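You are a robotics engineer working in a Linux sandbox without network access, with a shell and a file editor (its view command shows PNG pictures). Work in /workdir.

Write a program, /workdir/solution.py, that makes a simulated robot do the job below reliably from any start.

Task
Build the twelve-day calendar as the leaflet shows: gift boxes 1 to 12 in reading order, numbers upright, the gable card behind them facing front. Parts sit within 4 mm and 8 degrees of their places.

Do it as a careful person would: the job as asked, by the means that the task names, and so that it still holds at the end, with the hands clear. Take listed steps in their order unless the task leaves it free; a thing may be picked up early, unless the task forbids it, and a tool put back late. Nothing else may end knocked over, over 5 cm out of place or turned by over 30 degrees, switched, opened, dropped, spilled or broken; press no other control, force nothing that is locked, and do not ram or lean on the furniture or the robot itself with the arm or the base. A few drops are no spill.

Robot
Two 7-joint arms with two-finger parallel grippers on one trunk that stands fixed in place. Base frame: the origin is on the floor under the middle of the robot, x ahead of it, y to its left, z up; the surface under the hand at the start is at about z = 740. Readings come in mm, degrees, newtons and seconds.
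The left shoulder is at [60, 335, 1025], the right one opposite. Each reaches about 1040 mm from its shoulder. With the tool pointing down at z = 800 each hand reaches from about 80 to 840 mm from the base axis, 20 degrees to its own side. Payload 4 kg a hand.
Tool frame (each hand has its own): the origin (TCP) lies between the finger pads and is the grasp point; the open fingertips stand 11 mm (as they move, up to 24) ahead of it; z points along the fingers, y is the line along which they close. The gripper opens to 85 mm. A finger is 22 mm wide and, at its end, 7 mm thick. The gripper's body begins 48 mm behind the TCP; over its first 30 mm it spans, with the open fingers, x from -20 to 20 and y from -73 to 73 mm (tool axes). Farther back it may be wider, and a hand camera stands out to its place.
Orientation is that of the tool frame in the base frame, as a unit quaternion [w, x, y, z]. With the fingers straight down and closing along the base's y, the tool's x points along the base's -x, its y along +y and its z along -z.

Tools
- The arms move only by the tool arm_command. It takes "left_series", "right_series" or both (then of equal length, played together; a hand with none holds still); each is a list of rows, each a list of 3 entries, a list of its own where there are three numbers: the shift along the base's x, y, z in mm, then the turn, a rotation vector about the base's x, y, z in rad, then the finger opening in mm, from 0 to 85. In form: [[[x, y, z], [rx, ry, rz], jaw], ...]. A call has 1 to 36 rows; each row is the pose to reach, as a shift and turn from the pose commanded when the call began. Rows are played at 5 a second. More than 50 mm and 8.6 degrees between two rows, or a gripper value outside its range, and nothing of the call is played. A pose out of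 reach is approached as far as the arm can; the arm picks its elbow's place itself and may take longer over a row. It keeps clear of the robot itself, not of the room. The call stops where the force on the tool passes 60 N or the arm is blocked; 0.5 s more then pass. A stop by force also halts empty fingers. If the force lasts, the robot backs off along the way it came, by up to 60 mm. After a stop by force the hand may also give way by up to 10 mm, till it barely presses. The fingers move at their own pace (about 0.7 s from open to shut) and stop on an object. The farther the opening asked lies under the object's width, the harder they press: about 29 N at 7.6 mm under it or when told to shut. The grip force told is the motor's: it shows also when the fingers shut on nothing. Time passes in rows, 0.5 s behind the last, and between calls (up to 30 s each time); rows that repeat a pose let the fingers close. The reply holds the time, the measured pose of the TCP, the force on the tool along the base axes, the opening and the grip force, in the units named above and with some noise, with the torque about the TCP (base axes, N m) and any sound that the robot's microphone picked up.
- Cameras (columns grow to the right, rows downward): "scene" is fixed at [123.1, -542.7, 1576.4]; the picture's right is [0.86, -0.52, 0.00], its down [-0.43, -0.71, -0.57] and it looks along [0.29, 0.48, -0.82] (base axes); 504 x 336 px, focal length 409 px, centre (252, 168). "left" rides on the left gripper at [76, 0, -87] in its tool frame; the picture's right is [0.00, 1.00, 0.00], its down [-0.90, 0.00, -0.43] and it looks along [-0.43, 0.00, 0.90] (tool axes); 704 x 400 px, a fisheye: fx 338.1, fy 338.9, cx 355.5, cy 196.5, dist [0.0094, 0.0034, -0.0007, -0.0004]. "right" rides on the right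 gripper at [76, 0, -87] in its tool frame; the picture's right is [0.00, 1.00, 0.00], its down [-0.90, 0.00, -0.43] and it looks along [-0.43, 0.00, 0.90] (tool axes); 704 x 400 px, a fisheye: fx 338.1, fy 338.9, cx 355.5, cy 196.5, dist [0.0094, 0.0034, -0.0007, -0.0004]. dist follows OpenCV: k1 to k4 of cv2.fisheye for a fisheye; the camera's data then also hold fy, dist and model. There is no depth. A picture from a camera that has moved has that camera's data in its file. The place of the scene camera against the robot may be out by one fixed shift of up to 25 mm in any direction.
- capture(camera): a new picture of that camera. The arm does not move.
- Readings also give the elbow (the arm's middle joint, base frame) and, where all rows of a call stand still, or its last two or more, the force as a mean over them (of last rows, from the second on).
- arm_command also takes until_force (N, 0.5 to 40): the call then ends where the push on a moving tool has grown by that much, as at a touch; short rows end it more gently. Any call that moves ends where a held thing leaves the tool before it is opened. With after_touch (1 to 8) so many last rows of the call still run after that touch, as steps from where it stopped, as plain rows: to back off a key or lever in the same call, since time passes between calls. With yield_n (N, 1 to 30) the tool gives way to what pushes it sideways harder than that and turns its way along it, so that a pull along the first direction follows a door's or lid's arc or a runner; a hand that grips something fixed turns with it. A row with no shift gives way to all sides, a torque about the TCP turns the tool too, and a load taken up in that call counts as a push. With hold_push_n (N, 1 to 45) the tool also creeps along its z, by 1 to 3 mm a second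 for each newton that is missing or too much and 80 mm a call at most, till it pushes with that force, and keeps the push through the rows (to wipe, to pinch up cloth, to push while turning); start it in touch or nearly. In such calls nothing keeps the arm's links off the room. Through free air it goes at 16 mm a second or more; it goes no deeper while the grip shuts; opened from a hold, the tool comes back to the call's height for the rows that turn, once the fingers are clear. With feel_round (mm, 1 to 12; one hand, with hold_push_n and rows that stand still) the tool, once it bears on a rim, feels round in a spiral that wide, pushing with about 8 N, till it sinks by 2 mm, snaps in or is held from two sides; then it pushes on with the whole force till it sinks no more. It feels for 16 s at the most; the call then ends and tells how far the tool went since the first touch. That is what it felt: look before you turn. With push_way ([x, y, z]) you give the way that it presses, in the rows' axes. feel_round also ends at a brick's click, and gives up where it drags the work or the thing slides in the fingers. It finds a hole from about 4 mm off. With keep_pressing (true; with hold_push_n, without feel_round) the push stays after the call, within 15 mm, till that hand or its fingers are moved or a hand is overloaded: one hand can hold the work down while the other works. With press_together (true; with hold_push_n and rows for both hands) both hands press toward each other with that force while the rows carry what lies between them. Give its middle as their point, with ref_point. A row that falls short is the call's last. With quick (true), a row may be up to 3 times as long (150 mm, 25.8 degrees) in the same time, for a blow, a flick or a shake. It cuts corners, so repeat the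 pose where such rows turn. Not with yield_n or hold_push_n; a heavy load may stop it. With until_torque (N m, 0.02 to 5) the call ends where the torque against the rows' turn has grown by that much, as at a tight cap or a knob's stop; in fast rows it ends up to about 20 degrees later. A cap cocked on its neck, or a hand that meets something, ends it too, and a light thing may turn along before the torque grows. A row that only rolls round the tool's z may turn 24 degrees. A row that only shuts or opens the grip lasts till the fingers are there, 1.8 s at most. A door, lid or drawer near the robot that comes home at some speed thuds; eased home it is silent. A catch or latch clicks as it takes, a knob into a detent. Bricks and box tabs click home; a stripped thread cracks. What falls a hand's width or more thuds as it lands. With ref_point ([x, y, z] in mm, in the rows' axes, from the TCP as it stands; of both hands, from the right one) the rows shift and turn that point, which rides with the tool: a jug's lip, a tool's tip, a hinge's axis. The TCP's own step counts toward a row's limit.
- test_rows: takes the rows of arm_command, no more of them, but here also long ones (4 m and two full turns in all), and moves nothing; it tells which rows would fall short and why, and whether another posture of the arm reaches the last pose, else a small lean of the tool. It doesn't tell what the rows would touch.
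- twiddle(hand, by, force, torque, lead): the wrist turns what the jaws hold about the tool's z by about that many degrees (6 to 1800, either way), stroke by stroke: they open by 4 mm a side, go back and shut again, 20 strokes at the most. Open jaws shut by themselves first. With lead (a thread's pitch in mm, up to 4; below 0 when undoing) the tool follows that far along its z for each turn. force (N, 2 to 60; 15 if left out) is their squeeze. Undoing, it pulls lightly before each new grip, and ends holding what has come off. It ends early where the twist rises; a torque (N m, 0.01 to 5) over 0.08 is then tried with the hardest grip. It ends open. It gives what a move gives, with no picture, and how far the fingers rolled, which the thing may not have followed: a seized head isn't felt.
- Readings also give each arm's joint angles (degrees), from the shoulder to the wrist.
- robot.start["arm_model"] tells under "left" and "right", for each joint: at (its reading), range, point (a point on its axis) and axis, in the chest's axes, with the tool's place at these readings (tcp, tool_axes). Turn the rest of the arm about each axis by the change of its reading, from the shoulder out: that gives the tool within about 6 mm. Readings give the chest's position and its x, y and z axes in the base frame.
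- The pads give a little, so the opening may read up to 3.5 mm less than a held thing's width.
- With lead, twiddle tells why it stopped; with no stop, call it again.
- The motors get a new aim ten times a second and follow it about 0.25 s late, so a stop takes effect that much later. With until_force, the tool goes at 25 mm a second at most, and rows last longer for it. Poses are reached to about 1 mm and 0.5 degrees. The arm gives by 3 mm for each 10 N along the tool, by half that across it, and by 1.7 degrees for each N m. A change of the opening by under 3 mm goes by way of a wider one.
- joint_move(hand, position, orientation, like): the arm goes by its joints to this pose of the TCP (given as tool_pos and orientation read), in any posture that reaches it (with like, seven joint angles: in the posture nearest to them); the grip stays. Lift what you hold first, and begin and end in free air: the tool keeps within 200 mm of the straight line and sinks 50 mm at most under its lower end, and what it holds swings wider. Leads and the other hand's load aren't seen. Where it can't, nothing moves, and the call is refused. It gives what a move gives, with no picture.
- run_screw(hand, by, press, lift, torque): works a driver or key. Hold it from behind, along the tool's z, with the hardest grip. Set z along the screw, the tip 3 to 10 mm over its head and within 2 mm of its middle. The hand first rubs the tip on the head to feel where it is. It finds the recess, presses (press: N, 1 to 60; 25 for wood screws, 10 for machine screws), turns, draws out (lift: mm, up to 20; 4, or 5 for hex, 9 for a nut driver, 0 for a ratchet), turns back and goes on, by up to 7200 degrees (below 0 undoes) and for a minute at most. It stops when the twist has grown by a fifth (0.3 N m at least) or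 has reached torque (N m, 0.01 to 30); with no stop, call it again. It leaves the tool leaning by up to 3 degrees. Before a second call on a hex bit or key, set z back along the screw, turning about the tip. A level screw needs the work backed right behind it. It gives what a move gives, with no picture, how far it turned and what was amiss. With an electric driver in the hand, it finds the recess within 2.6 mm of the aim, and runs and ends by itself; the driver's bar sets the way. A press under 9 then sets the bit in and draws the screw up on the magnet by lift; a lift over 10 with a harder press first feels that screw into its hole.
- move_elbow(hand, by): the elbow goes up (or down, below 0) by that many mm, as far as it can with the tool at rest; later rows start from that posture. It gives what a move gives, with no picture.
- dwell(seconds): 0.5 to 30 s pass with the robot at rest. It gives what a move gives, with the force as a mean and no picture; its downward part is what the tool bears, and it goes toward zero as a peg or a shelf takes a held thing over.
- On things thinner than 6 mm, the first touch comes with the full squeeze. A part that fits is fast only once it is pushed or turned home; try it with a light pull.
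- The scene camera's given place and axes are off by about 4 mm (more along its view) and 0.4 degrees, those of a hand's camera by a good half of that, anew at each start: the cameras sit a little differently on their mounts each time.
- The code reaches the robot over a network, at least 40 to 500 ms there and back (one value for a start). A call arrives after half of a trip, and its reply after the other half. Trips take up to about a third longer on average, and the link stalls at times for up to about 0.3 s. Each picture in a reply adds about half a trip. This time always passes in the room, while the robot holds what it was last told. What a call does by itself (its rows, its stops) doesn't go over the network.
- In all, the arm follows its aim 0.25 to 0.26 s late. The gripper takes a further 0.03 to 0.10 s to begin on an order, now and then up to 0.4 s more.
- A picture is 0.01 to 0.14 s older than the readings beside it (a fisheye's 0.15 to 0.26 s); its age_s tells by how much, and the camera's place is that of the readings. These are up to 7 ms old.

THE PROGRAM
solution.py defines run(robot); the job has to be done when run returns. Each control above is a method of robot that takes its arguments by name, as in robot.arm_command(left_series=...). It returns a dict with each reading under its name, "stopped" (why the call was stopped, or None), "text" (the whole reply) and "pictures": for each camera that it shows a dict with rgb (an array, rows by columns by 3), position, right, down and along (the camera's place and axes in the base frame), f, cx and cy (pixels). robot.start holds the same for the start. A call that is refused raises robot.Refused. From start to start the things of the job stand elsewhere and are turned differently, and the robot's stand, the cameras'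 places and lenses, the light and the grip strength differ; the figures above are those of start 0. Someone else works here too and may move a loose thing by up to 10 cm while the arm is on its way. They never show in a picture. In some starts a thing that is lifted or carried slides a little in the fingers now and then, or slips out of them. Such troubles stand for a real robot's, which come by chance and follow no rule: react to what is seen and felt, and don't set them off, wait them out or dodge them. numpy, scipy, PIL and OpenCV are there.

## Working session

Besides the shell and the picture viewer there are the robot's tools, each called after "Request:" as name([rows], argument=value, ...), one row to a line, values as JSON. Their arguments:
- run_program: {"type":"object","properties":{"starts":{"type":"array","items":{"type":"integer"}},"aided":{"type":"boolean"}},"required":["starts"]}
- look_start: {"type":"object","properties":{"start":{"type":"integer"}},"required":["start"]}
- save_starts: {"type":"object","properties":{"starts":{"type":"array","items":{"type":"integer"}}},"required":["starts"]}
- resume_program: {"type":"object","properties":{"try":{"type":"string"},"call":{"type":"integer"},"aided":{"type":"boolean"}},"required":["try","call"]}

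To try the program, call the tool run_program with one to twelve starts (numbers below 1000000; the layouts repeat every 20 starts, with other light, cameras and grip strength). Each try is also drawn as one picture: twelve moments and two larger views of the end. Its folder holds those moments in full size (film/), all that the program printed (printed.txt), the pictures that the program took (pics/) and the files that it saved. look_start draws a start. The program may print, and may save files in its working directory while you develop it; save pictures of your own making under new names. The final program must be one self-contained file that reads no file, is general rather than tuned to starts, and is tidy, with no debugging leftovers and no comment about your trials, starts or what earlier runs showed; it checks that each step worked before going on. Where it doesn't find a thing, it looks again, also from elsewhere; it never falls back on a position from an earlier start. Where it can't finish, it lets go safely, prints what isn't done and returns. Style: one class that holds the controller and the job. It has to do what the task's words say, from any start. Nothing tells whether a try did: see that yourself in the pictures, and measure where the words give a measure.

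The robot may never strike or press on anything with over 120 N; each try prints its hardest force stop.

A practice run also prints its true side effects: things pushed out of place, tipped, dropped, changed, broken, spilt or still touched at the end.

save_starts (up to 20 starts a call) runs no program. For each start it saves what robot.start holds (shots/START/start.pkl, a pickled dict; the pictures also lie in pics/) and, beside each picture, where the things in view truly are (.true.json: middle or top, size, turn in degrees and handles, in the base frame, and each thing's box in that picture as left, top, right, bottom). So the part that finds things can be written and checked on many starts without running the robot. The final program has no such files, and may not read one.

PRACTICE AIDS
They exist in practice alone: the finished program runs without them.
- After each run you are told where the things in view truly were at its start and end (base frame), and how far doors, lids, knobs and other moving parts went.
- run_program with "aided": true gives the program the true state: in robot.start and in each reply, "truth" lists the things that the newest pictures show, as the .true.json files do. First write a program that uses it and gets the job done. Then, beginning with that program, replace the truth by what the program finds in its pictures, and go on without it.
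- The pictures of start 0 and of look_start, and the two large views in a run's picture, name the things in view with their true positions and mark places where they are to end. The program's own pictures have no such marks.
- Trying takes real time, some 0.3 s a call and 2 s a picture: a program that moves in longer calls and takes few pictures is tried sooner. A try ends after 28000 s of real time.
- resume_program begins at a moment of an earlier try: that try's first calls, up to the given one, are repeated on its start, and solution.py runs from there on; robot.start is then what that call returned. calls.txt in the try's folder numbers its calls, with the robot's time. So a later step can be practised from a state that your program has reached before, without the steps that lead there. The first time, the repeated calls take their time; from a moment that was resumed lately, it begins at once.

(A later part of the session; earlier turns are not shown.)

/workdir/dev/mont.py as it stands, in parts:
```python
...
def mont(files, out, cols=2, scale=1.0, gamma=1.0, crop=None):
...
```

```bash
cd /workdir; cat src/c_move.py; cat dev/harness.py; cat dev/off.py; cat mk.sh
```

```text
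    # ------------------------------------------------------------------ motion

    @staticmethod
    def stretch(hand, where):
        """The distance from the shoulder to the wrist."""
        return np.linalg.norm(placed(where, (0, 0, WRIST)) - SHOULDER[hand])

    @staticmethod
    def bearing(hand, point):
        """The yaw at which the wrist is in the middle of its range."""
        dx, dy = point[:2] - SHOULDER[hand][:2]
        return 180. + np.degrees(np.arctan2(dy, dx))

    def twist(self, hand, where):
        """How far the wrist is turned from the middle of its range."""
        return wrap(coords(where)[3] - self.bearing(hand, where[:3, 3]))

    def pulled_in(self, hand, where):
        """The pose, shifted toward the shoulder as far as its reach asks."""
        where = where.copy()
        for _ in range(200):
            if self.stretch(hand, where) <= ARM_REACH:
                break
            toward = SHOULDER[hand][:2] - where[:2, 3]
            where[:2, 3] += 2 * toward / np.linalg.norm(toward)
        return where

    def move(self, hand, *targets, jaw=None, step=40., touch=None, rest=1):
        """Takes a hand through some poses; False if a touch or a blockage ended the move."""
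        if jaw is not None:
            self.jaw[hand] = float(jaw)
        path, last = [], self.aim[hand]
        for target in targets:
            a, b = coords(last), coords(target)
            for end, where in ((a, last), (b, target)):
                end[3] = self.bearing(hand, end) + self.twist(hand, where)
            count = int(np.ceil(max(np.linalg.norm((b - a)[:3]) / step,
                                    np.linalg.norm((b - a)[3:]) / 8, 1)))
            path += [pose(*(a + (b - a) * (k + 1) / count)) for k in range(count)]
            last = target
        path += [last] * rest
        for first in range(0, len(path), 36):
            base, part = self.aim[hand], path[first:first + 36]
            rows = [[(p[:3, 3] - base[:3, 3]).tolist(),
                     Rotation.from_matrix(p[:3, :3] @ base[:3, :3].T).as_rotvec().tolist(),
                     self.jaw[hand]] for p in part]
            guard = {'until_force': touch} if touch else {}
            self.state = self.robot.arm_command(**{hand + '_series': rows}, **guard)
            if self.state['stopped']:
                self.aim[hand] = self.hand_pose(hand)
                return False
            self.aim[hand] = part[-1]
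        self.aim[hand] = last @ pose(*(.5 * offset(last, self.hand_pose(hand))))
        return True

    def settle(self, hand, target, marks, tolerance=.8, tries=4):
        """Repeats a move until some points that ride with the hand lie right in the level plane."""
        for _ in range(tries):
            if not self.move(hand, target):
                return False
            error = placed(self.hand_pose(hand), marks) - placed(target, marks)
            if np.linalg.norm(error[:, :2], axis=1).max() < tolerance:
                break
        return True

    def set_jaw(self, hand, opening):
        """Opens or shuts the fingers where they are; gives the width that they then have."""
        self.jaw[hand] = float(opening)
        self.state = self.robot.arm_command(
            **{hand + '_series': [[[0., 0., 0.], [0., 0., 0.], self.jaw[hand]]] * 3})
        return self.state[hand + '_grip_width']

    @staticmethod
    def at_height(where, z):
        where = where.copy()
        where[2, 3] = z
        return where

    def travel(self, hand, target, height=CRUISE, jaw=None):
        """Goes up to a height, across, and down to the target; backs off upward if it is stopped."""
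        here = self.aim[hand]
        up, over = (self.pulled_in(hand, self.at_height(p, max(height, p[2, 3])))
                    for p in (here, target))
        if here[2, 3] < height - 1 and not self.move(hand, up, rest=0):
            return False
        if self.move(hand, *[over] * int(target[2, 3] < height - 1), target, jaw=jaw):
            return True
        self.move(hand, self.pulled_in(hand, pose(z=15) @ self.aim[hand]))
        return False

    def use(self, hand):
        """Makes room for one hand by parking the other."""
        if self.active not in (None, hand):
            self.travel(self.active, pose(*PARK[self.active]), 960, jaw=85)
        self.active = hand

    def look(self, hand, point, distance, yaw=180., pitch=8., slant=12., jaw=85):
        """A picture of a point from that far above it and at a slant from the vertical."""
        self.use(hand)
        back = placed(pose(yaw=yaw), (-distance * np.tan(np.radians(slant)), 0, distance))
        self.travel(hand, self.pulled_in(hand, pose(*(point + back), yaw, pitch) @ pose(*-CAMERA)),
                    jaw=jaw)
        return self.shoot(hand)

    def sweep(self, near):
        """Pictures of the whole table, one after another, beginning near a point."""
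        points = grid((380, 580), (-420, -200, 20, 240, 420), (MAT_Z,))
        for point in sorted(points, key=lambda p: np.linalg.norm(p - near)):
            yield self.look('left' if point[1] > 0 else 'right', point, 340)



# ---------------------------------------------------------------- DEV HARNESS
import pickle as _pickle, traceback as _tb, time as _time
np.set_printoptions(suppress=True, linewidth=220, precision=2)
_out = open('out.txt', 'w'); _log = {}; _G = SimpleNamespace(calls=0, truth=None)
def _fmt(a):
    if isinstance(a, np.ndarray): return '[' + ' '.join('%.1f' % x for x in a.ravel()) + ']'
    if isinstance(a, (float, np.floating)): return '%.2f' % a
    if isinstance(a, dict): return '{' + ', '.join(f'{k}:{_fmt(v)}' for k, v in a.items()) + '}'
    return str(a)[:150]
def _note(self, *a):
    print('#%d %.0fs' % (_G.calls, self.state['clock']), *[_fmt(x) for x in a], file=_out, flush=True)
Calendar.note = _note
class _Spy:
    def __init__(s, r): s.r = r; s.start = r.start; s.Refused = r.Refused; s.prev = None
    def __getattr__(s, n):
        f = getattr(s.r, n)
        def g(**k):
            _G.calls += 1
            rep = f(**k)
            if rep.get('truth'): _G.truth = rep['truth']
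            if n != 'capture':
                odd = [l for l in rep['text'].split('\n') if not l.startswith(('clock', 'left_', 'right_', 'chest', 'left joints', 'right joints')) and 'changed by as much' not in l]
                if odd: print('   !! #%d' % _G.calls, n, ' | '.join(odd)[:300], file=_out, flush=True)
            return rep
        return g
_view_of = Calendar.view_of
def _logged_view(self, hand, picture):
    v = _view_of(self, hand, picture); name = 'p%03d' % _G.calls
    pic = dict(picture); rgb = pic.pop('rgb'); cv2.imwrite(name + '.png', rgb[:, :, ::-1])
    _log[name] = dict(pic=pic, hand=hand, truth=_G.truth, last={k: x for k, x in self.state.items() if k not in ('pictures', 'arm_model')},
                      mount={h: m.copy() for h, m in self.mount.items()}, white=dict(self.white), frame=self.frame, rack=self.rack, boxes=dict(self.boxes))
    _pickle.dump(_log, open('log.pkl', 'wb'))
    return v
Calendar.view_of = _logged_view
def _debug_truth(self, view, tag):
    T = _G.truth or []
    fr = [t for t in T if 'frame' in t['name']]
    tool = self.hand_pose(view.hand)
    near = sorted((t for t in T if 'frame' not in t['name']), key=lambda t: np.linalg.norm(np.array(t['centre']) - placed(tool, (0, 0, -30))))[:1]
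    for t in near:
        F = pose(*fr[0]['centre'][:2], MAT_Z, fr[0]['yaw']) if fr else self.frame
        self.note('      T', tag, t['name'], 'in hand', placed(np.linalg.inv(tool), t['centre']), 'in frame', placed(np.linalg.inv(F), t['centre']), 'yaw', wrap(t['yaw'] - coords(F)[3]), 'tilt', t['tilt'], 'frame err', offset(F, self.frame)[[0, 1, 3]])
Calendar.debug_truth = _debug_truth
def _debug_lost(self):
    self.note('LOST', coords(self.hand_pose(self.active)))
    self.look(self.active, np.r_[self.hand_pose(self.active)[:2, 3], MAT_Z], 300)
    for t in _G.truth or []:
        if t['tilt'] > 2 or 'box' not in t['name']: self.note('      L', t['name'], t['centre'], t['yaw'], t['tilt'])
Calendar.debug_lost = _debug_lost
_run = run
def run(robot):
    t = _time.time()
    try: _run(_Spy(robot))
    except Exception: print(_tb.format_exc(), file=_out, flush=True); print('CRASH')
    print('real time %.0f s' % (_time.time() - t), file=_out, flush=True)
import sys, pickle, json, time, cv2, numpy as np, types, glob
sys.path.insert(0,'/workdir/dev')
from mont import mont
np.set_printoptions(suppress=True,linewidth=200,precision=2)
src=''.join(open(f).read() for f in sorted(glob.glob('/workdir/src/*.py')))
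open('/tmp/core.py','w').write(src); sys.path.insert(0,'/tmp')
from core import *
def shot(s):
    d=pickle.load(open(f'/workdir/shots/{s}/start.pkl','rb'))
    c=Calendar(types.SimpleNamespace(start=d))
    T=json.load(open(f'/workdir/shots/{s}/pics/000_scene.true.json'))['things']
    return c,[c.view_of(h,d['pictures'][h]) for h in HANDS],T
def logged(run,c=None):
    L=pickle.load(open(f'/workdir/runs/{run}/log.pkl','rb'))
    c=c or Calendar(types.SimpleNamespace(start=list(L.values())[0]['last']))
    def get(n):
        e=L[n]; c.state=e['last']; p=dict(e['pic']); p['rgb']=cv2.imread(f'/workdir/runs/{run}/{n}.png')[:,:,::-1].copy()
        if 'mount' in e: c.mount=e['mount']; c.white=dict(e['white'])
        return c.view_of(e['hand'],p)
    return c,get,L
def img(v,mask=True):
    im=np.clip(v.rgb,0,255).astype(np.uint8)[:,:,::-1].copy()
    if mask:
        cs,_=cv2.findContours(v.free,cv2.RETR_LIST,cv2.CHAIN_APPROX_NONE); cv2.drawContours(im,cs,-1,(0,255,0),1)
    return im
def draw(c,v,im,where,corners,col=(0,0,255),k=1):
    W=placed(where,corners); ring=c.outline(v,W)
    for a,b in zip(ring,np.roll(ring,-1)):
        uv=(c.project(v,W[a]+np.linspace(0,1,15)[:,None]*(W[b]-W[a]))+.5)*k-.5
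        cv2.polylines(im,[(uv*16).astype(np.int32)],False,col,1,cv2.LINE_AA,4)
#!/bin/bash
cd /workdir; cat src/*.py dev/harness.py > solution.py; python3 -m py_compile solution.py
```

```bash
cd /workdir; cat src/d_job.py
```

```text
    # ------------------------------------------------------------------ survey

    def take_posture(self):
        """Brings both arms into an elbow-up posture with the wrists in mid range."""
        for hand in HANDS:
            self.state = self.robot.joint_move(
                hand=hand, position=[400, SHOULDER[hand][1], 1030], orientation=[0, 1, 0, 0],
                like=[0, 5, 0, 100, 0, 75, 0])
            self.aim[hand] = self.hand_pose(hand)

    def find_frame(self, views):
        """Finds the frame anew in some views; False if they do not show it."""
        frame = self.spot_frame(views)
        if frame is None:
            return False
        frame, share = self.fit_outline(views, frame, FRAME, ON_TABLE, (16, 8, 5))
        self.note('find frame', coords(frame), share)
        if share < .25:
            return False
        if self.frame is not None and abs(offset(self.frame, frame)[3]) > 90:
            frame = frame @ pose(yaw=180)
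        self.shift_frame(frame)
        return True

    def shift_frame(self, frame):
        for number in self.seated:
            self.boxes[number] = frame @ np.linalg.inv(self.frame) @ self.boxes[number]
        self.frame = frame

    def search_frame(self):
        near = np.array([550, 0, MAT_Z]) if self.frame is None else self.frame[:3, 3]
        if not any(self.find_frame([view]) for view in self.sweep(near)):
            raise RuntimeError('the frame is not to be found')

    def track_frame(self, view):
        """Follows the frame in a picture taken over it; False if it is not seen there."""
        for number in self.seated:
            self.hide(view, placed(self.boxes[number], BOX_CORNERS[BOX_CORNERS[:, 2] == 0]), 3)
        frame, share = self.fit_outline([view], self.frame, FRAME, (5, 5, FIXED, 3, FIXED, FIXED),
                                        (10, 5, 3))
        self.note('frame', offset(self.frame, frame), share)
        if share > .65:
            self.shift_frame(frame)
        return share > .65

    def calibrate(self, hand):
        """Looks at the frame from three sides, to learn the camera's seat and the frame's pose."""
        for _ in range(3):
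            middle = placed(self.frame, (0, 0, RIM))
            bearing = self.bearing(hand, middle)
            views = [self.look(hand, middle, distance, bearing + turn, pitch, 12 - pitch)
                     for turn, distance, pitch in ((-95, 200, -5), (0, 215, 10), (95, 200, -5))]
            self.frame, _ = self.fit_outline(views, self.frame, FRAME, ON_TABLE, (24, 12))
            if self.fit_mounts(views, hand):
                self.frame = self.face_front(views, self.frame)
                return views
            if not self.find_frame(views[-1:]):
                self.search_frame()
        raise RuntimeError('the frame could not be measured')

    def survey(self):
        """Finds the frame, the rack and the boxes."""
        views = []
        for hand, y in (('left', 220), ('right', -200)):
            self.move(hand, pose(600, y, 1130, 180, 5) @ pose(*-CAMERA))
            views.append(self.shoot(hand))
        self.active = 'left'
        if not self.find_frame(views):
            self.search_frame()
        views += self.calibrate('right')
        views.append(self.look('right', placed(self.frame, (0, 0, 0)) + [-110, -150, 0], 320))
        views += self.calibrate('left')
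        for view in views:
            view.eye = view.given @ pose(*self.mount[view.hand])
        self.update_boxes(views[:2] + views[5:6])
        if not self.find_rack(views[:2]):
            self.search_rack()
        corners = [placed(self.frame, FRAME.corners), placed(self.rack, grid((-40, 40), (-130, 130))),
                   *(placed(where, BOX_CORNERS) for where in self.boxes.values())]
        self.work_area = cv2.convexHull(np.vstack(corners)[:, :2].astype(np.float32))

    # ------------------------------------------------------------------ dividers and card

    @staticmethod
    def rack_place(slot):
        return pose(0, (slot - 2.5) * RACK_PITCH)

    def find_rack(self, views):
        """Finds the rack in some views and makes sure of it by a look at the card's red face."""
        rack = self.spot_rack(views, self.racked)
        if rack is None:
            return False
        yaw = min(coords(rack)[3] + np.array([0, 180]), key=lambda yaw: abs(wrap(yaw - 200)))
        view = self.look('left', rack[:3, 3], 290, yaw, 15, 0)
        closer = self.spot_rack([view], self.racked)
        cards = [(rack if closer is None else closer) @ pose(yaw=yaw) @ self.rack_place(slot)
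                 for yaw in (0, 180) for slot in (4, 5, 6)]
        card, share = max((self.fit_outline([view], card, CARD_FACE, ON_TABLE, (14, 8, 4))
                           for card in cards), key=lambda fit: fit[1])
        self.note('find rack', coords(rack), coords(card), share)
        if share > .35:
            self.rack = card @ np.linalg.inv(self.rack_place(5))
        return share > .35

    def search_rack(self):
        near = (self.frame if self.rack is None else self.rack)[:3, 3]
        if not any(self.find_rack([view]) for view in self.sweep(near)):
            raise RuntimeError('the rack is not to be found')

    def measure_racked(self, slot):
        """The pose of a part in the rack from a close look; None if it is not there."""
        kind = RACK_ORDER[slot]
        expected = self.rack @ self.rack_place(slot)
        yaw = coords(self.rack)[3] - 90
        if kind == 'card':
            view = self.look('left', placed(expected, (0, -75, 0)), 270, yaw, 15, 0)
            where, share = self.fit_outline([view], expected, CARD_FACE, ON_TABLE)
        else:
            view = self.look('left', placed(expected, (0, 0, 15)), 235, yaw, 0, 17)
            where, share = self.fit_outline([view], expected, PLATE[kind], ON_TABLE)
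        self.note('racked', offset(expected, where), share)
        if share < .35:
            return None
        self.rack = where @ np.linalg.inv(self.rack_place(slot))
        return where

    def plan_plate(self, slot, source, seat):
        """The hand's pose in the plate's axes, and the plate's goal, that suit the arm best."""
        kind = RACK_ORDER[slot]
        top = PLATE_OUTLINE[kind][-1][1]
        beside_card = RACK_ORDER[slot + 1:slot + 2] == ('card',)
        along = {'long': 68. if beside_card else 25., 'short': 0., 'card': 0.}[kind]
        depth = 28. if kind == 'card' else 12. if beside_card else 15.
        options = []
        for side, flip, lean in product((0, 180), (0,) if kind == 'card' else (0, 180),
                                        (0, 10, -10, 20, -20)):
            grip = pose(yaw=side) @ pose(-along, 0, top - depth, 0, lean) @ pose(z=self.tip(0))
            goal = seat @ pose(yaw=flip)
            ends = (source @ pose(z=25) @ grip, goal @ pose(z=RIM + 10) @ grip)
            cost = abs(lean) + sum(3 * max(self.stretch('left', p) - ARM_REACH + 12, 0)
                                   + max(abs(self.twist('left', p)) - 110, 0) ** 2 / 50 for p in ends)
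            cost += abs(self.twist('left', ends[0]) - self.twist('left', ends[1])) / 60
            options.append((cost, grip, goal))
        return min(options, key=lambda option: option[0])[1:]

    def pick_plate(self, slot, place):
        """Takes a part out of the rack; gives its pose in the hand and its place in the frame."""
        hand = 'left'
        for _ in range(3):
            source = self.measure_racked(slot)
            if source is None:
                self.search_rack()
                continue
            grip, goal = self.plan_plate(slot, source, self.frame @ place)
            above = source @ pose(z=28) @ grip
            if not (self.travel(hand, above, 915, jaw=20) and self.move(hand, above)):
                continue
            if self.move(hand, source @ grip, step=6, touch=4) and 1 < self.set_jaw(hand, 0) < 5:
                held = np.linalg.inv(self.hand_pose(hand)) @ source
                held[1, 3] = 0
                self.move(hand, source @ pose(z=22) @ grip, step=8, rest=0)
                return held, np.linalg.inv(self.frame) @ goal
            self.note('grip failed', self.state['stopped'], self.state[hand + '_grip_width'])
            self.set_jaw(hand, 20)
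            self.move(hand, above)
        raise RuntimeError('a part could not be taken from the rack')

    def holds_plate(self, hand):
        return self.state[hand + '_grip_width'] > 1

    def aim_plate(self, hand, kind, held, place):
        """Brings a held part over its slot; gives its pose in the hand as seen there."""
        hover = pose(z=RIM - FLOOR + (30 if kind == 'card' else 20))
        height = MAT_Z + 130 - placed(held, PLATE[kind].corners)[:, 2].min()
        if kind == 'card':
            height -= 60
        for _ in range(5):
            target = self.frame @ place @ hover @ np.linalg.inv(held)
            near = apart(target, self.aim[hand]) < 15
            arrived = self.holds_plate(hand) and self.travel(hand, target, 0 if near else height)
            if not self.holds_plate(hand):
                return None
            if not arrived:
                continue
            view = self.shoot(hand)
            self.debug_truth(view, 'hover')
            where, share = self.fit_outline([view], view.tool @ held, PLATE[kind],
                                            (3, 1, FIXED, .3, FIXED, FIXED), (10, 5, 3))
            self.note('held', offset(view.tool @ held, where), share)
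            if share > .5:
                held = np.linalg.inv(view.tool) @ where
            self.hide(view, placed(where, PLATE[kind].corners))
            before = self.frame
            if not self.track_frame(view) and not self.find_frame([view]):
                self.overlook_frame(hand)
            elif apart(before, self.frame) < 8:
                return held
        raise RuntimeError('the frame keeps moving')

    def overlook_frame(self, hand):
        """Looks for the frame from higher up, with whatever is in the hand."""
        for dx, dy in ((0, 0), (0, 120), (0, -120), (-120, 0)):
            view = self.look(hand, self.frame[:3, 3] + [dx, dy, 0], 380, jaw=None)
            if self.find_frame([view]):
                return
        raise RuntimeError('the frame is not to be found')

    def press(self, hand, where):
        """Presses shut fingertips on a top at a pose; gives how far above that they came to rest."""
        touching = where @ pose(0, 3.5, self.tip(0))
        self.move(hand, pose(z=22) @ touching, jaw=0, rest=3)
        self.move(hand, pose(z=-4) @ touching, step=3, touch=9)
        height = offset(touching, self.hand_pose(hand))[2]
        self.move(hand, pose(z=30) @ touching, rest=0)
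        self.note('pressed', height)
        return height

    def put_plate(self, hand, kind, held, place):
        """Lowers a held part into its slot and presses it home; False if it left the fingers."""
        corners = PLATE[kind].corners
        for nudge in NUDGES:
            held = self.aim_plate(hand, kind, held, place)
            if held is None:
                return False
            goal, carry = self.frame @ place, np.linalg.inv(held)
            aim = goal @ pose(*nudge)
            self.settle(hand, aim @ pose(z=RIM - FLOOR + 10) @ carry,
                        placed(held, corners[corners[:, 2] == 0]))
            self.move(hand, aim @ pose(z=-2) @ carry, step=3, touch=12)
            error = offset(goal, self.hand_pose(hand) @ held)
            self.note('inserted', error)
            if error[2] < 13:
                break
            self.move(hand, aim @ pose(z=RIM + 14) @ carry, step=10)
        else:
            raise RuntimeError(f'the {NAMES[kind]} does not go into its slot')
        self.set_jaw(hand, 16)
        self.move(hand, goal @ pose(z=45) @ carry, step=15, rest=0)
        top = goal @ pose(0, 0, corners[:, 2].max(), *coords(carry)[3:])
        if not any(abs(self.press(hand, top)) < 2.5 for _ in range(2)):
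            raise RuntimeError(f'the {NAMES[kind]} does not sit in its slot')
        self.debug_truth(self.shoot(hand), 'released')
        return True

    def set_plate(self, slot, place):
        for _ in range(3):
            held, turned = self.pick_plate(slot, place)
            if self.put_plate('left', RACK_ORDER[slot], held, turned):
                self.racked.remove(slot)
                return
            self.debug_lost()
        raise RuntimeError('a part keeps slipping from the fingers')

    # ------------------------------------------------------------------ boxes

    @staticmethod
    def cell(number):
        """Where a box's lid belongs in the frame."""
        row, column = divmod(number - 1, 4)
        return pose((column - 1.5) * PITCH, GRID_Y + (1 - row) * PITCH, FLOOR + BOX_HEIGHT)

    def in_cell(self, number):
        error = offset(self.frame @ self.cell(number), self.boxes[number])
        return np.abs(error[:3]).max() < 3.5 and np.abs(error[3:]).max() < 6

    def update_boxes(self, views):
        """Takes over the loose boxes that some views show; gives their numbers."""
        found = self.name_boxes(views)
        self.boxes = {n: where for n, where in self.boxes.items()
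                      if n in self.seated or all(apart(where, new) > 35 for new in found.values())}
        self.boxes.update(found)
        return set(found)

    def search_box(self, number):
        near = self.boxes.pop(number, self.frame)[:3, 3]
        for view in self.sweep(near):
            if number in self.update_boxes([view]):
                return
        raise RuntimeError(f'box {number} is not to be found')

    def obstacles(self, number):
        """Points on the level outlines of the things that fingers round a box could meet."""
        def ring(half_x, half_y):
            return np.vstack([grid(np.linspace(-half_x, half_x, int(half_x)), (-half_y, half_y)),
                              grid((-half_x, half_x), np.linspace(-half_y, half_y, int(half_y)))])

        points = [placed(where, ring(BOX / 2, BOX / 2))
                  for n, where in self.boxes.items() if n != number and n not in self.seated]
        return np.vstack([*points, placed(self.frame, ring(FRAME_X, FRAME_Y)),
                          placed(self.rack, ring(80, 140))])

    def finger_room(self, number, where):
        """The free gaps beside a box on the two sides where a hand at this pose has its fingers."""
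        points = placed(np.linalg.inv(where), self.obstacles(number))
        ys = points[np.abs(points[:, 0]) < 14, 1]
        return np.array([np.min(side * ys[side * ys > 0], initial=99.) for side in (1, -1)]) - BOX / 2

    def has_neighbour(self, number, grip):
        """Whether a seated box stands under a finger when this one is set in with that grip."""
        beside = [self.cell(number) @ pose(*(side * PITCH * grip[:3, 1])) for side in (-1, 1)]
        return any(apart(self.cell(n), where) < 20 for n in self.seated for where in beside)

    def strain(self, hand, where):
        """The cost of gripping at a pose and of hovering over it."""
        twist = abs(self.twist(hand, where))
        if self.stretch(hand, pose(z=BOX_HOVER) @ where) > ARM_REACH or twist > WRIST_TURN:
            return np.inf
        return max(twist - 110, 0) ** 2 / 100

    def box_options(self, number, source, goal, final, leans=(0, 14, -14)):
        """Ways to take a box from one pose to another as (cost, hand, grip), best first."""
        options = []
        for hand, turn, lean in product(HANDS, (0, 90, 180, 270), leans):
            grip = pose(0, 0, -BOX_GRIP, turn, lean) @ pose(z=self.tip(BOX))
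            a, b = source @ grip, goal @ grip
            cost = self.strain(hand, a) + self.strain(hand, b) + 2 * abs(lean)
            room = self.finger_room(number, source @ pose(yaw=turn)).min() if cost < np.inf else 0
            if room > 9.5:
                cost += abs(self.twist(hand, a) - self.twist(hand, b)) / 30 + 3 * max(20 - room, 0)
                cost += 15 * (hand != self.active) + 8 * (final and self.has_neighbour(number, grip))
                options.append((cost, hand, grip))
        return sorted(options, key=lambda option: option[0])

    def free_spot(self, number):
        """A pose on the mat where a box can be put down and taken on to its cell, or None."""
        source, goal = self.boxes[number], self.frame @ self.cell(number)
        obstacles = self.obstacles(number)
        best = (np.inf, None)
        for point in grid(range(250, 800, 20), range(-450, 450, 20), (MAT_Z + BOX_HEIGHT,)):
            if (cv2.pointPolygonTest(self.work_area, tuple(point[:2]), True) < 20
                    or np.linalg.norm(obstacles[:, :2] - point[:2], axis=1).min() < 42
                    or self.over(self.frame, point, FRAME_X, FRAME_Y)
                    or self.over(self.rack, point, 80, 140)):
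                continue
            for yaw in range(0, 360, 90):
                spot = pose(*point, coords(self.frame)[3] + yaw)
                there = self.box_options(number, source, spot, False)
                onward = there and self.box_options(number, spot, goal, True)
                if onward:
                    cost = there[0][0] + onward[0][0] + apart(spot, source) / 50
                    best = min(best, (cost, spot), key=lambda option: option[0])
        return best[1]

    @staticmethod
    def over(base, point, half_x, half_y):
        return (np.abs(placed(np.linalg.inv(base), point)[:2]) < (half_x, half_y)).all()

    def pick_box(self, number, hand, grip):
        """Grips a box; gives its pose in the hand, or None if it has to be planned for anew."""
        self.use(hand)
        expected = self.boxes[number]
        if not self.travel(hand, expected @ pose(z=BOX_HOVER) @ grip, jaw=62):
            return None
        if number not in self.update_boxes([self.shoot(hand)]):
            self.note('box not there', number)
            self.search_box(number)
            return None
        source = self.boxes[number]
        room = self.finger_room(number, source @ pose(yaw=coords(grip)[3]))
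        self.note('box', number, hand, coords(grip)[3:5], offset(expected, source), room)
        if apart(expected, source) > 15 or abs(offset(expected, source)[3]) > 15 or room.min() < 9:
            return None
        play = np.clip((room - 7.5) / 2, 1, 7)
        grip = grip @ pose(y=(play[0] - play[1]) / 2)
        if (self.move(hand, source @ pose(z=19) @ grip, jaw=BOX + play.sum())
                and self.move(hand, source @ grip, step=5, touch=4)
                and abs(self.set_jaw(hand, 30) - BOX + 1) < 3):
            held = np.linalg.inv(self.hand_pose(hand)) @ source
            return pose(held[0, 3], 0, held[2, 3]) @ np.linalg.inv(pose(0, 0, 0, *coords(grip)[3:]))
        self.note('grip failed', self.state['stopped'], self.state[hand + '_grip_width'])
        self.set_jaw(hand, BOX + play.sum())
        self.move(hand, source @ pose(z=BOX_HOVER) @ grip)
        return None

    def holds_box(self, hand):
        return self.state[hand + '_grip_width'] > BOX - 6

    def see_held_box(self, view, number, held):
        """A held box's pose in the hand, from its squeezed label and its near lower edge."""
        ratio = np.clip(self.state[view.hand + '_grip_width'] / BOX, .96, 1)
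        lid = SimpleNamespace(edges=LABEL[number].edges * (1 + np.abs(held[1, :3]) * (ratio - 1)),
                              material=LABEL[number].material)
        turn = 90 * round(coords(np.linalg.inv(held))[3] / 90)
        foot = SimpleNamespace(edges=placed(pose(yaw=turn), BOX_FOOT), material=None)
        for dx, dz in ((0, 0), (0, -6), (6, 0), (-6, 0), (12, -6), (-12, -6)):
            where, share = self.fit_outline([view], view.tool @ pose(dx, 0, dz) @ held, lid,
                                            (5, 5, 5, 3, 3, 3), (10, 5))
            where, share = self.fit_outline([view], where, lid, (5, 5, 5, 3, 3, 3), (7, 4, 2), [foot])
            self.note('held', offset(view.tool @ held, where), share)
            if share > .8:
                return np.linalg.inv(view.tool) @ where
        return held

    def carry_height(self, hand, target, held):
        """The height of the hand at which a held box passes over everything on its way."""
        card = placed(self.rack @ self.rack_place(5), grid(np.linspace(-80, 80, 9), (0,)))
        way = np.linspace(self.aim[hand][:2, 3], target[:2, 3], 30)
        past_card = np.linalg.norm(way[:, None] - card[:, :2], axis=2).min() < 60
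        top = MAT_Z + (RACK_BOARD + 108 if past_card else FLOOR + BOX_HEIGHT)
        return top + BOX_HOVER - placed(held, (0, 0, 0))[2]

    def aim_box(self, number, hand, held, spot):
        """Brings a held box over its cell or a spot; gives its pose in the hand as seen there."""
        for _ in range(5):
            goal = self.frame @ self.cell(number) if spot is None else spot
            target = goal @ pose(z=BOX_HOVER) @ np.linalg.inv(held)
            arrived = self.travel(hand, target, self.carry_height(hand, target, held))
            if not self.holds_box(hand):
                return None
            if not arrived:
                continue
            view = self.shoot(hand)
            self.debug_truth(view, 'hover')
            held = self.see_held_box(view, number, held)
            self.hide(view, placed(view.tool @ held, BOX_CORNERS))
            before = self.frame
            if spot is not None:
                return held
            if not self.track_frame(view) and not self.find_frame([view]):
                self.overlook_frame(hand)
            elif apart(before, self.frame) < 8:
                return held
        raise RuntimeError('the frame keeps moving')

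    def put_box(self, number, hand, held, spot):
        """Lowers a held box into its cell, or onto a spot, and lets go of it there."""
        for nudge in NUDGES:
            held = self.aim_box(number, hand, held, spot)
            if held is None:
                self.debug_lost()
                self.search_box(number)
                return
            carry, stop = np.linalg.inv(held), -2.
            goal = self.frame @ self.cell(number) if spot is None else spot
            if spot is None:
                aim = goal @ pose(*nudge)
                marks = placed(held, BOX_CORNERS[BOX_CORNERS[:, 2] < 0])
                self.move(hand, aim @ pose(z=BOX_HEIGHT + 4) @ carry, rest=0)
                self.settle(hand, aim @ pose(z=RIM - FLOOR + 4) @ carry, marks)
                if self.has_neighbour(number, carry):
                    stop = 2.5 - placed(carry, grid((-11, 11), (0,), (-self.tip(BOX),)))[:, 2].min()
            else:
                aim = goal
                self.move(hand, aim @ pose(z=BOX_HEIGHT + 4) @ carry, rest=0)
            self.move(hand, aim @ pose(z=stop) @ carry, step=4, touch=4)
            error = offset(goal, self.hand_pose(hand) @ held)
            self.note('inserted', stop, error, self.state[hand + '_contact_force'])
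            if error[2] < (18 if spot is None else 5):
                break
            self.move(hand, aim @ pose(z=BOX_HOVER) @ carry, step=10)
        else:
            raise RuntimeError(f'box {number} does not go into its place')
        self.set_jaw(hand, 52)
        self.move(hand, pose(z=20) @ self.aim[hand], rest=0)
        self.move(hand, goal @ pose(z=BOX_HOVER) @ carry, jaw=62)
        view = self.shoot(hand)
        self.debug_truth(view, 'placed')
        where, share = self.fit_outline([view], goal, LABEL[number], ON_TABLE, (10, 5, 2))
        if spot is None:
            self.hide(view, placed(where, BOX_CORNERS))
            self.track_frame(view)
        free, _ = self.fit_outline([view], where, LABEL[number], ANYHOW, (3, 2))
        self.note('placed', offset(self.frame @ self.cell(number) if spot is None else spot, where), share, offset(where, free))
        self.boxes[number] = where
        if share < .7:
            self.search_box(number)

    def set_box(self, number):
        """Brings a box into its cell, by way of a free spot where no single grip reaches."""
        for _ in range(10):
            if number not in self.boxes:
                self.search_box(number)
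            if self.in_cell(number):
                self.seated.add(number)
                return
            source, spot = self.boxes[number], None
            options = self.box_options(number, source, self.frame @ self.cell(number), True)
            if not options:
                spot = self.free_spot(number)
                if spot is None:
                    break
                options = self.box_options(number, source, spot, False)
            _, hand, grip = options[0]
            held = self.pick_box(number, hand, grip)
            if held is not None:
                self.put_box(number, hand, held, spot)
        raise RuntimeError(f'box {number} could not be set in')

    # ------------------------------------------------------------------ the job

    def build(self):
        self.take_posture()
        self.survey()
        self.note('survey', coords(self.frame), coords(self.rack), self.mount, sorted(self.boxes))
        for slot, y in ((3, GRID_Y + PITCH / 2), (4, GRID_Y - PITCH / 2)):
            self.set_plate(slot, pose(0, y, FLOOR))
        for slot, x in ((2, -PITCH), (1, 0), (0, PITCH)):
            self.set_plate(slot, pose(x, GRID_Y, FLOOR, 90))
        for number in BOX_COLOUR:
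            self.set_box(number)
        self.set_plate(5, pose(0, CARD_SLOT_Y, FLOOR))
        self.debug_truth(self.look('left', placed(self.frame, (0, 0, 50)), 250), 'end')
        self.use('right')


def run(robot):
    Calendar(robot).build()
```

```bash
cd /workdir; ls runs/011_start4 | head -40; cat runs/011_start4/out.txt | cut -c1-260
```

```text
calls.txt
film
film.png
log.pkl
out.txt
p004.png
p006.png
p009.png
p011.png
p014.png
p016.png
p019.png
p021.png
p024.png
p026.png
p028.png
p036.png
p041.png
p044.png
p046.png
p049.png
p051.png
p054.png
p056.png
p059.png
p061.png
p064.png
pics
printed.txt
solution.py
#6 21s find frame [533.3 9.8 746.0 163.9 0.0 0.0] 0.66
#26 60s find rack [493.0 282.0 758.0 -90.0 0.0 0.0] [617.2 279.3 758.0 -90.9 0.0 0.0] 0.91
#26 60s survey [531.1 9.1 746.0 164.0 0.0 0.0] [492.2 281.4 758.0 -90.9 0.0 0.0] {left:[0.7 1.0 0.5 0.1 0.0 -0.2], right:[2.0 1.0 3.1 0.1 0.1 -0.1]} [1, 2, 3, 4, 5, 6, 7, 8, 9, 10, 11, 12]
#28 64s racked [-0.4 -0.3 0.0 0.0 0.0 0.0] 0.59
#36 80s       T hover long divider in hand [24.5 0.2 -24.8] in frame [2.7 19.5 70.0] yaw 0.00 tilt 0 frame err [0.8 0.1 -0.0]
#36 80s held [0.3 -0.1 0.0 0.1 0.0 -0.0] 1.00
#36 80s frame [-0.2 -0.2 0.0 0.1 0.0 0.0] 0.99
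#38 84s inserted [0.1 0.3 13.7 -0.1 -0.1 -0.1]
#41 87s       T hover long divider in hand [23.8 -0.1 -27.2] in frame [0.1 17.7 69.0] yaw 0.00 tilt 7 frame err [1.9 -0.7 0.0]
#41 87s held [-0.4 0.0 0.0 0.1 0.0 -0.0] 0.96
#41 87s frame [-3.7 0.0 0.0 -0.0 0.0 0.0] 0.49
#44 91s find frame [595.8 -102.1 746.0 90.0 0.0 0.0] 0.53
#46 95s       T hover long divider in hand [23.3 0.4 -27.4] in frame [3.0 19.0 69.0] yaw 0.00 tilt 7 frame err [4.9 0.2 0.0]
#46 95s held [2.6 0.1 0.0 0.0 0.0 -0.0] 0.98
#46 95s frame [0.0 0.0 0.0 -0.0 0.0 0.0] 0.00
#49 100s find frame [598.1 -134.7 746.0 91.8 0.0 0.0] 0.45
#51 105s       T hover long divider in hand [22.8 0.1 -28.2] in frame [-24.8 22.7 81.0] yaw -4.00 tilt 11 frame err [-22.5 3.3 -4.2]
#51 105s held [-0.0 0.1 0.0 0.4 0.0 0.0] 0.83
#51 105s frame [-0.1 2.7 0.0 2.6 0.0 0.0] 0.03
#54 110s find frame [604.2 -114.1 746.0 96.2 0.0 0.0] 0.33
#56 115s       T hover long divider in hand [23.5 0.5 -27.8] in frame [-12.6 17.2 80.0] yaw 1.00 tilt 12 frame err [-8.1 0.5 1.2]
#56 115s held [-0.0 0.1 0.0 -0.1 0.0 -0.0] 0.71
#56 115s frame [0.0 0.0 0.0 0.0 0.0 0.0] 0.00
#59 120s find frame [605.0 -106.1 746.0 93.9 0.0 0.0] 0.40
#61 124s       T hover long divider in hand [23.1 0.0 -28.5] in frame [-12.1 17.7 78.0] yaw 1.00 tilt 12 frame err [-7.0 1.4 0.9]
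#61 124s held [-0.0 -0.1 -0.0 -0.1 0.0 -0.0] 0.73
#61 124s frame [0.0 0.0 0.0 0.0 0.0 0.0] 0.00
#64 129s find frame [608.7 -101.9 746.0 92.7 0.0 0.0] 0.41
Traceback (most recent call last):
  File "solution.py", line 1234, in run
    try: _run(_Spy(robot))
         ~~~~^^^^^^^^^^^^^
  File "solution.py", line 1179, in run
    Calendar(robot).build()
    ~~~~~~~~~~~~~~~~~~~~~^^
  File "solution.py", line 1168, in build
    self.set_plate(slot, pose(0, y, FLOOR))
    ~~~~~~~~~~~~~~^^^^^^^^^^^^^^^^^^^^^^^^^
  File "solution.py", line 920, in set_plate
    if self.put_plate('left', RACK_ORDER[slot], held, turned):
       ~~~~~~~~~~~~~~^^^^^^^^^^^^^^^^^^^^^^^^^^^^^^^^^^^^^^^^
  File "solution.py", line 894, in put_plate
    held = self.aim_plate(hand, kind, held, place)
  File "solution.py", line 870, in aim_plate
    raise RuntimeError('the frame keeps moving')
RuntimeError: the frame keeps moving

real time 192 s
```

```bash
cd /workdir; cat runs/011_start10/out.txt | cut -c1-260
```

```text
#6 19s find frame [551.3 -66.4 746.0 0.4 0.0 0.0] 0.76
#26 57s find rack [475.0 180.0 758.0 -87.0 0.0 0.0] [597.8 186.7 758.0 -87.5 0.0 0.0] 0.91
#26 57s survey [549.7 -68.0 746.0 0.3 0.0 0.0] [472.9 181.3 758.0 -87.5 0.0 0.0] {left:[0.4 1.3 -2.0 -0.0 -0.1 0.1], right:[-3.1 1.9 4.0 0.1 0.1 0.0]} [1, 2, 3, 4, 5, 6, 7, 8, 9, 11, 12]
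#28 61s racked [-0.4 -0.5 0.0 0.2 0.0 0.0] 0.59
#36 75s       T hover long divider in hand [25.1 -0.3 -24.6] in frame [1.0 21.0 71.0] yaw -180.00 tilt 0 frame err [-0.3 1.0 0.3]
#36 75s held [0.6 0.6 0.0 0.2 0.0 0.0] 1.00
#36 75s frame [-0.1 -0.2 0.0 0.0 0.0 0.0] 1.01
#38 80s inserted [0.7 1.0 -0.2 0.1 -0.0 0.3]
#43 88s pressed -0.41
#44 88s       T released long divider in hand [0.6 -3.3 -66.6] in frame [-1.0 19.0 21.0] yaw -180.00 tilt 0 frame err [-0.4 0.8 0.4]
#47 92s racked [0.3 -0.1 0.0 -0.2 0.0 0.0] 0.58
#55 106s       T hover long divider in hand [67.4 -0.2 -14.8] in frame [-1.0 -30.0 70.0] yaw -180.00 tilt 0 frame err [-0.4 0.8 0.4]
#55 106s held [0.7 0.6 0.0 -0.0 0.0 -0.0] 0.63
#55 106s frame [-4.1 -0.5 0.0 0.0 0.0 0.0] 0.92
#57 111s inserted [-0.9 0.5 4.3 0.1 -0.3 0.3]
#62 119s pressed 17.55
#65 122s pressed 18.23
Traceback (most recent call last):
  File "solution.py", line 1234, in run
    try: _run(_Spy(robot))
         ~~~~^^^^^^^^^^^^^
  File "solution.py", line 1179, in run
    Calendar(robot).build()
    ~~~~~~~~~~~~~~~~~~~~~^^
  File "solution.py", line 1168, in build
    self.set_plate(slot, pose(0, y, FLOOR))
    ~~~~~~~~~~~~~~^^^^^^^^^^^^^^^^^^^^^^^^^
  File "solution.py", line 920, in set_plate
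    if self.put_plate('left', RACK_ORDER[slot], held, turned):
       ~~~~~~~~~~~~~~^^^^^^^^^^^^^^^^^^^^^^^^^^^^^^^^^^^^^^^^
  File "solution.py", line 913, in put_plate
    raise RuntimeError(f'the {NAMES[kind]} does not sit in its slot')
RuntimeError: the long divider does not sit in its slot

real time 151 s
```

View /workdir/runs/011_start4/film.png

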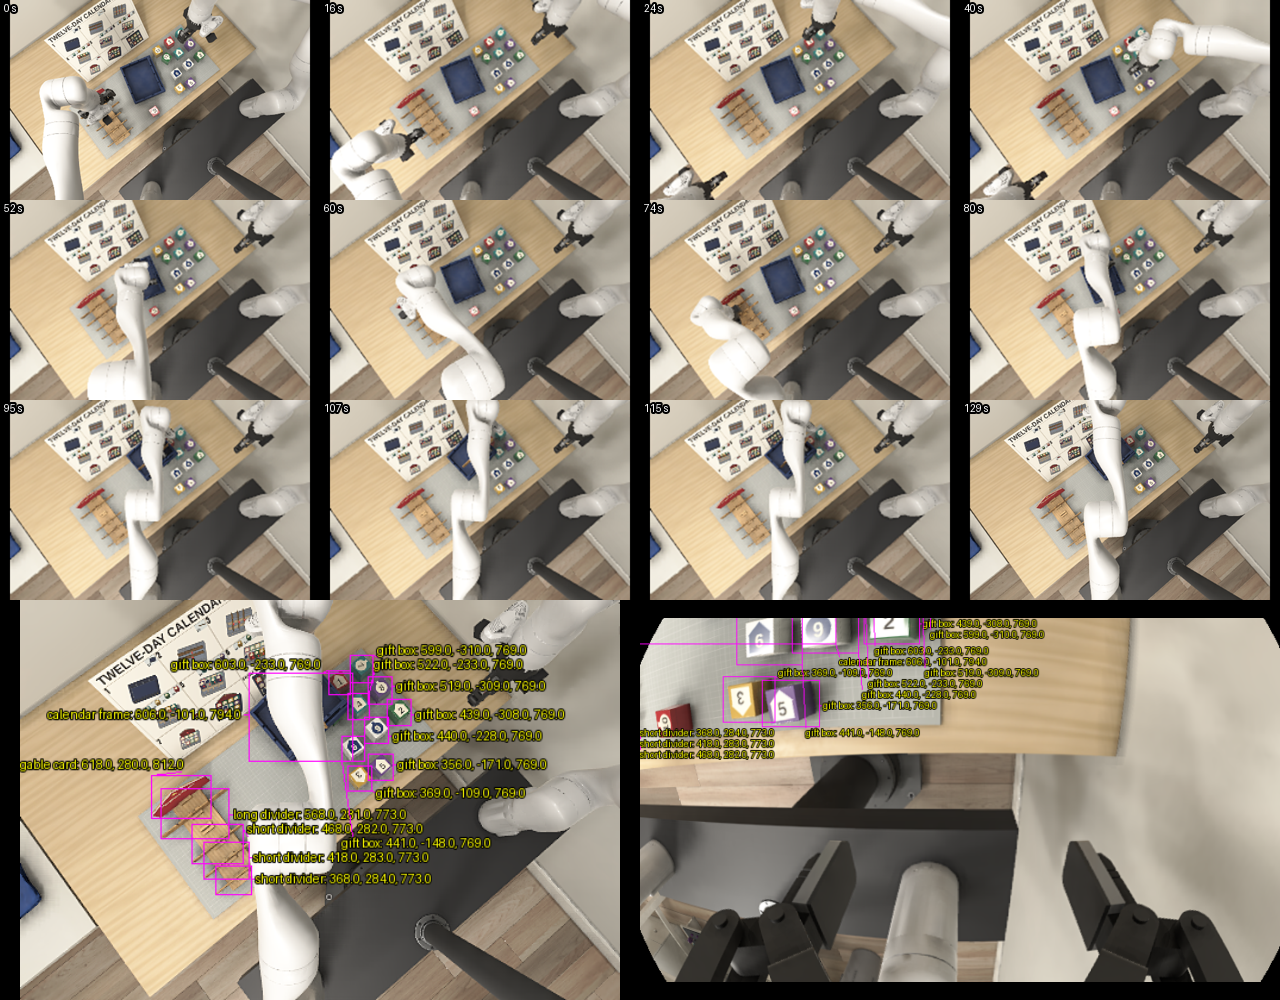

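```bash
cd /workdir; cat dev/mont.py; sed -n 30,48p runs/011_start4/calls.txt | cut -c1-250; python3 -c "
import sys; sys.path.insert(0,'dev')
from mont import mont
import cv2
mont([cv2.imread('runs/011_start4/p%03d.png'%k) for k in (36,41,44,46)],'/workdir/view/m.png',2,1)
"
```

```text
import sys, cv2, numpy as np
def mont(files, out, cols=2, scale=1.0, gamma=1.0, crop=None):
    ims=[]
    for f in files:
        im = cv2.imread(f) if isinstance(f,str) else f
        if crop: im = im[crop[1]:crop[3], crop[0]:crop[2]]
        if gamma!=1: im=(255*(im/255.)**gamma).astype(np.uint8)
        if scale!=1: im=cv2.resize(im,None,fx=scale,fy=scale,interpolation=cv2.INTER_CUBIC if scale>1 else cv2.INTER_AREA)
        ims.append(im)
    H=max(i.shape[0] for i in ims); W=max(i.shape[1] for i in ims)
    ims=[cv2.copyMakeBorder(i,0,H-i.shape[0],0,W-i.shape[1],cv2.BORDER_CONSTANT) for i in ims]
    while len(ims)%cols: ims.append(np.zeros_like(ims[0]))
    cv2.imwrite(out,np.vstack([np.hstack(ims[i:i+cols]) for i in range(0,len(ims),cols)]))
30 69.5 s arm_command
31 71.5 s arm_command
32 73.2 s arm_command
33 74.5 s arm_command
34 75.8 s arm_command
35 79.8 s arm_command
36 80.0 s capture
37 81.3 s arm_command
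38 84.5 s arm_command
39 86.2 s arm_command
40 87.3 s arm_command
41 87.5 s capture
42 89.2 s arm_command
43 90.8 s arm_command
44 91.0 s capture
45 95.3 s arm_command
46 95.5 s capture
47 97.1 s arm_command
48 100.4 s arm_command
```

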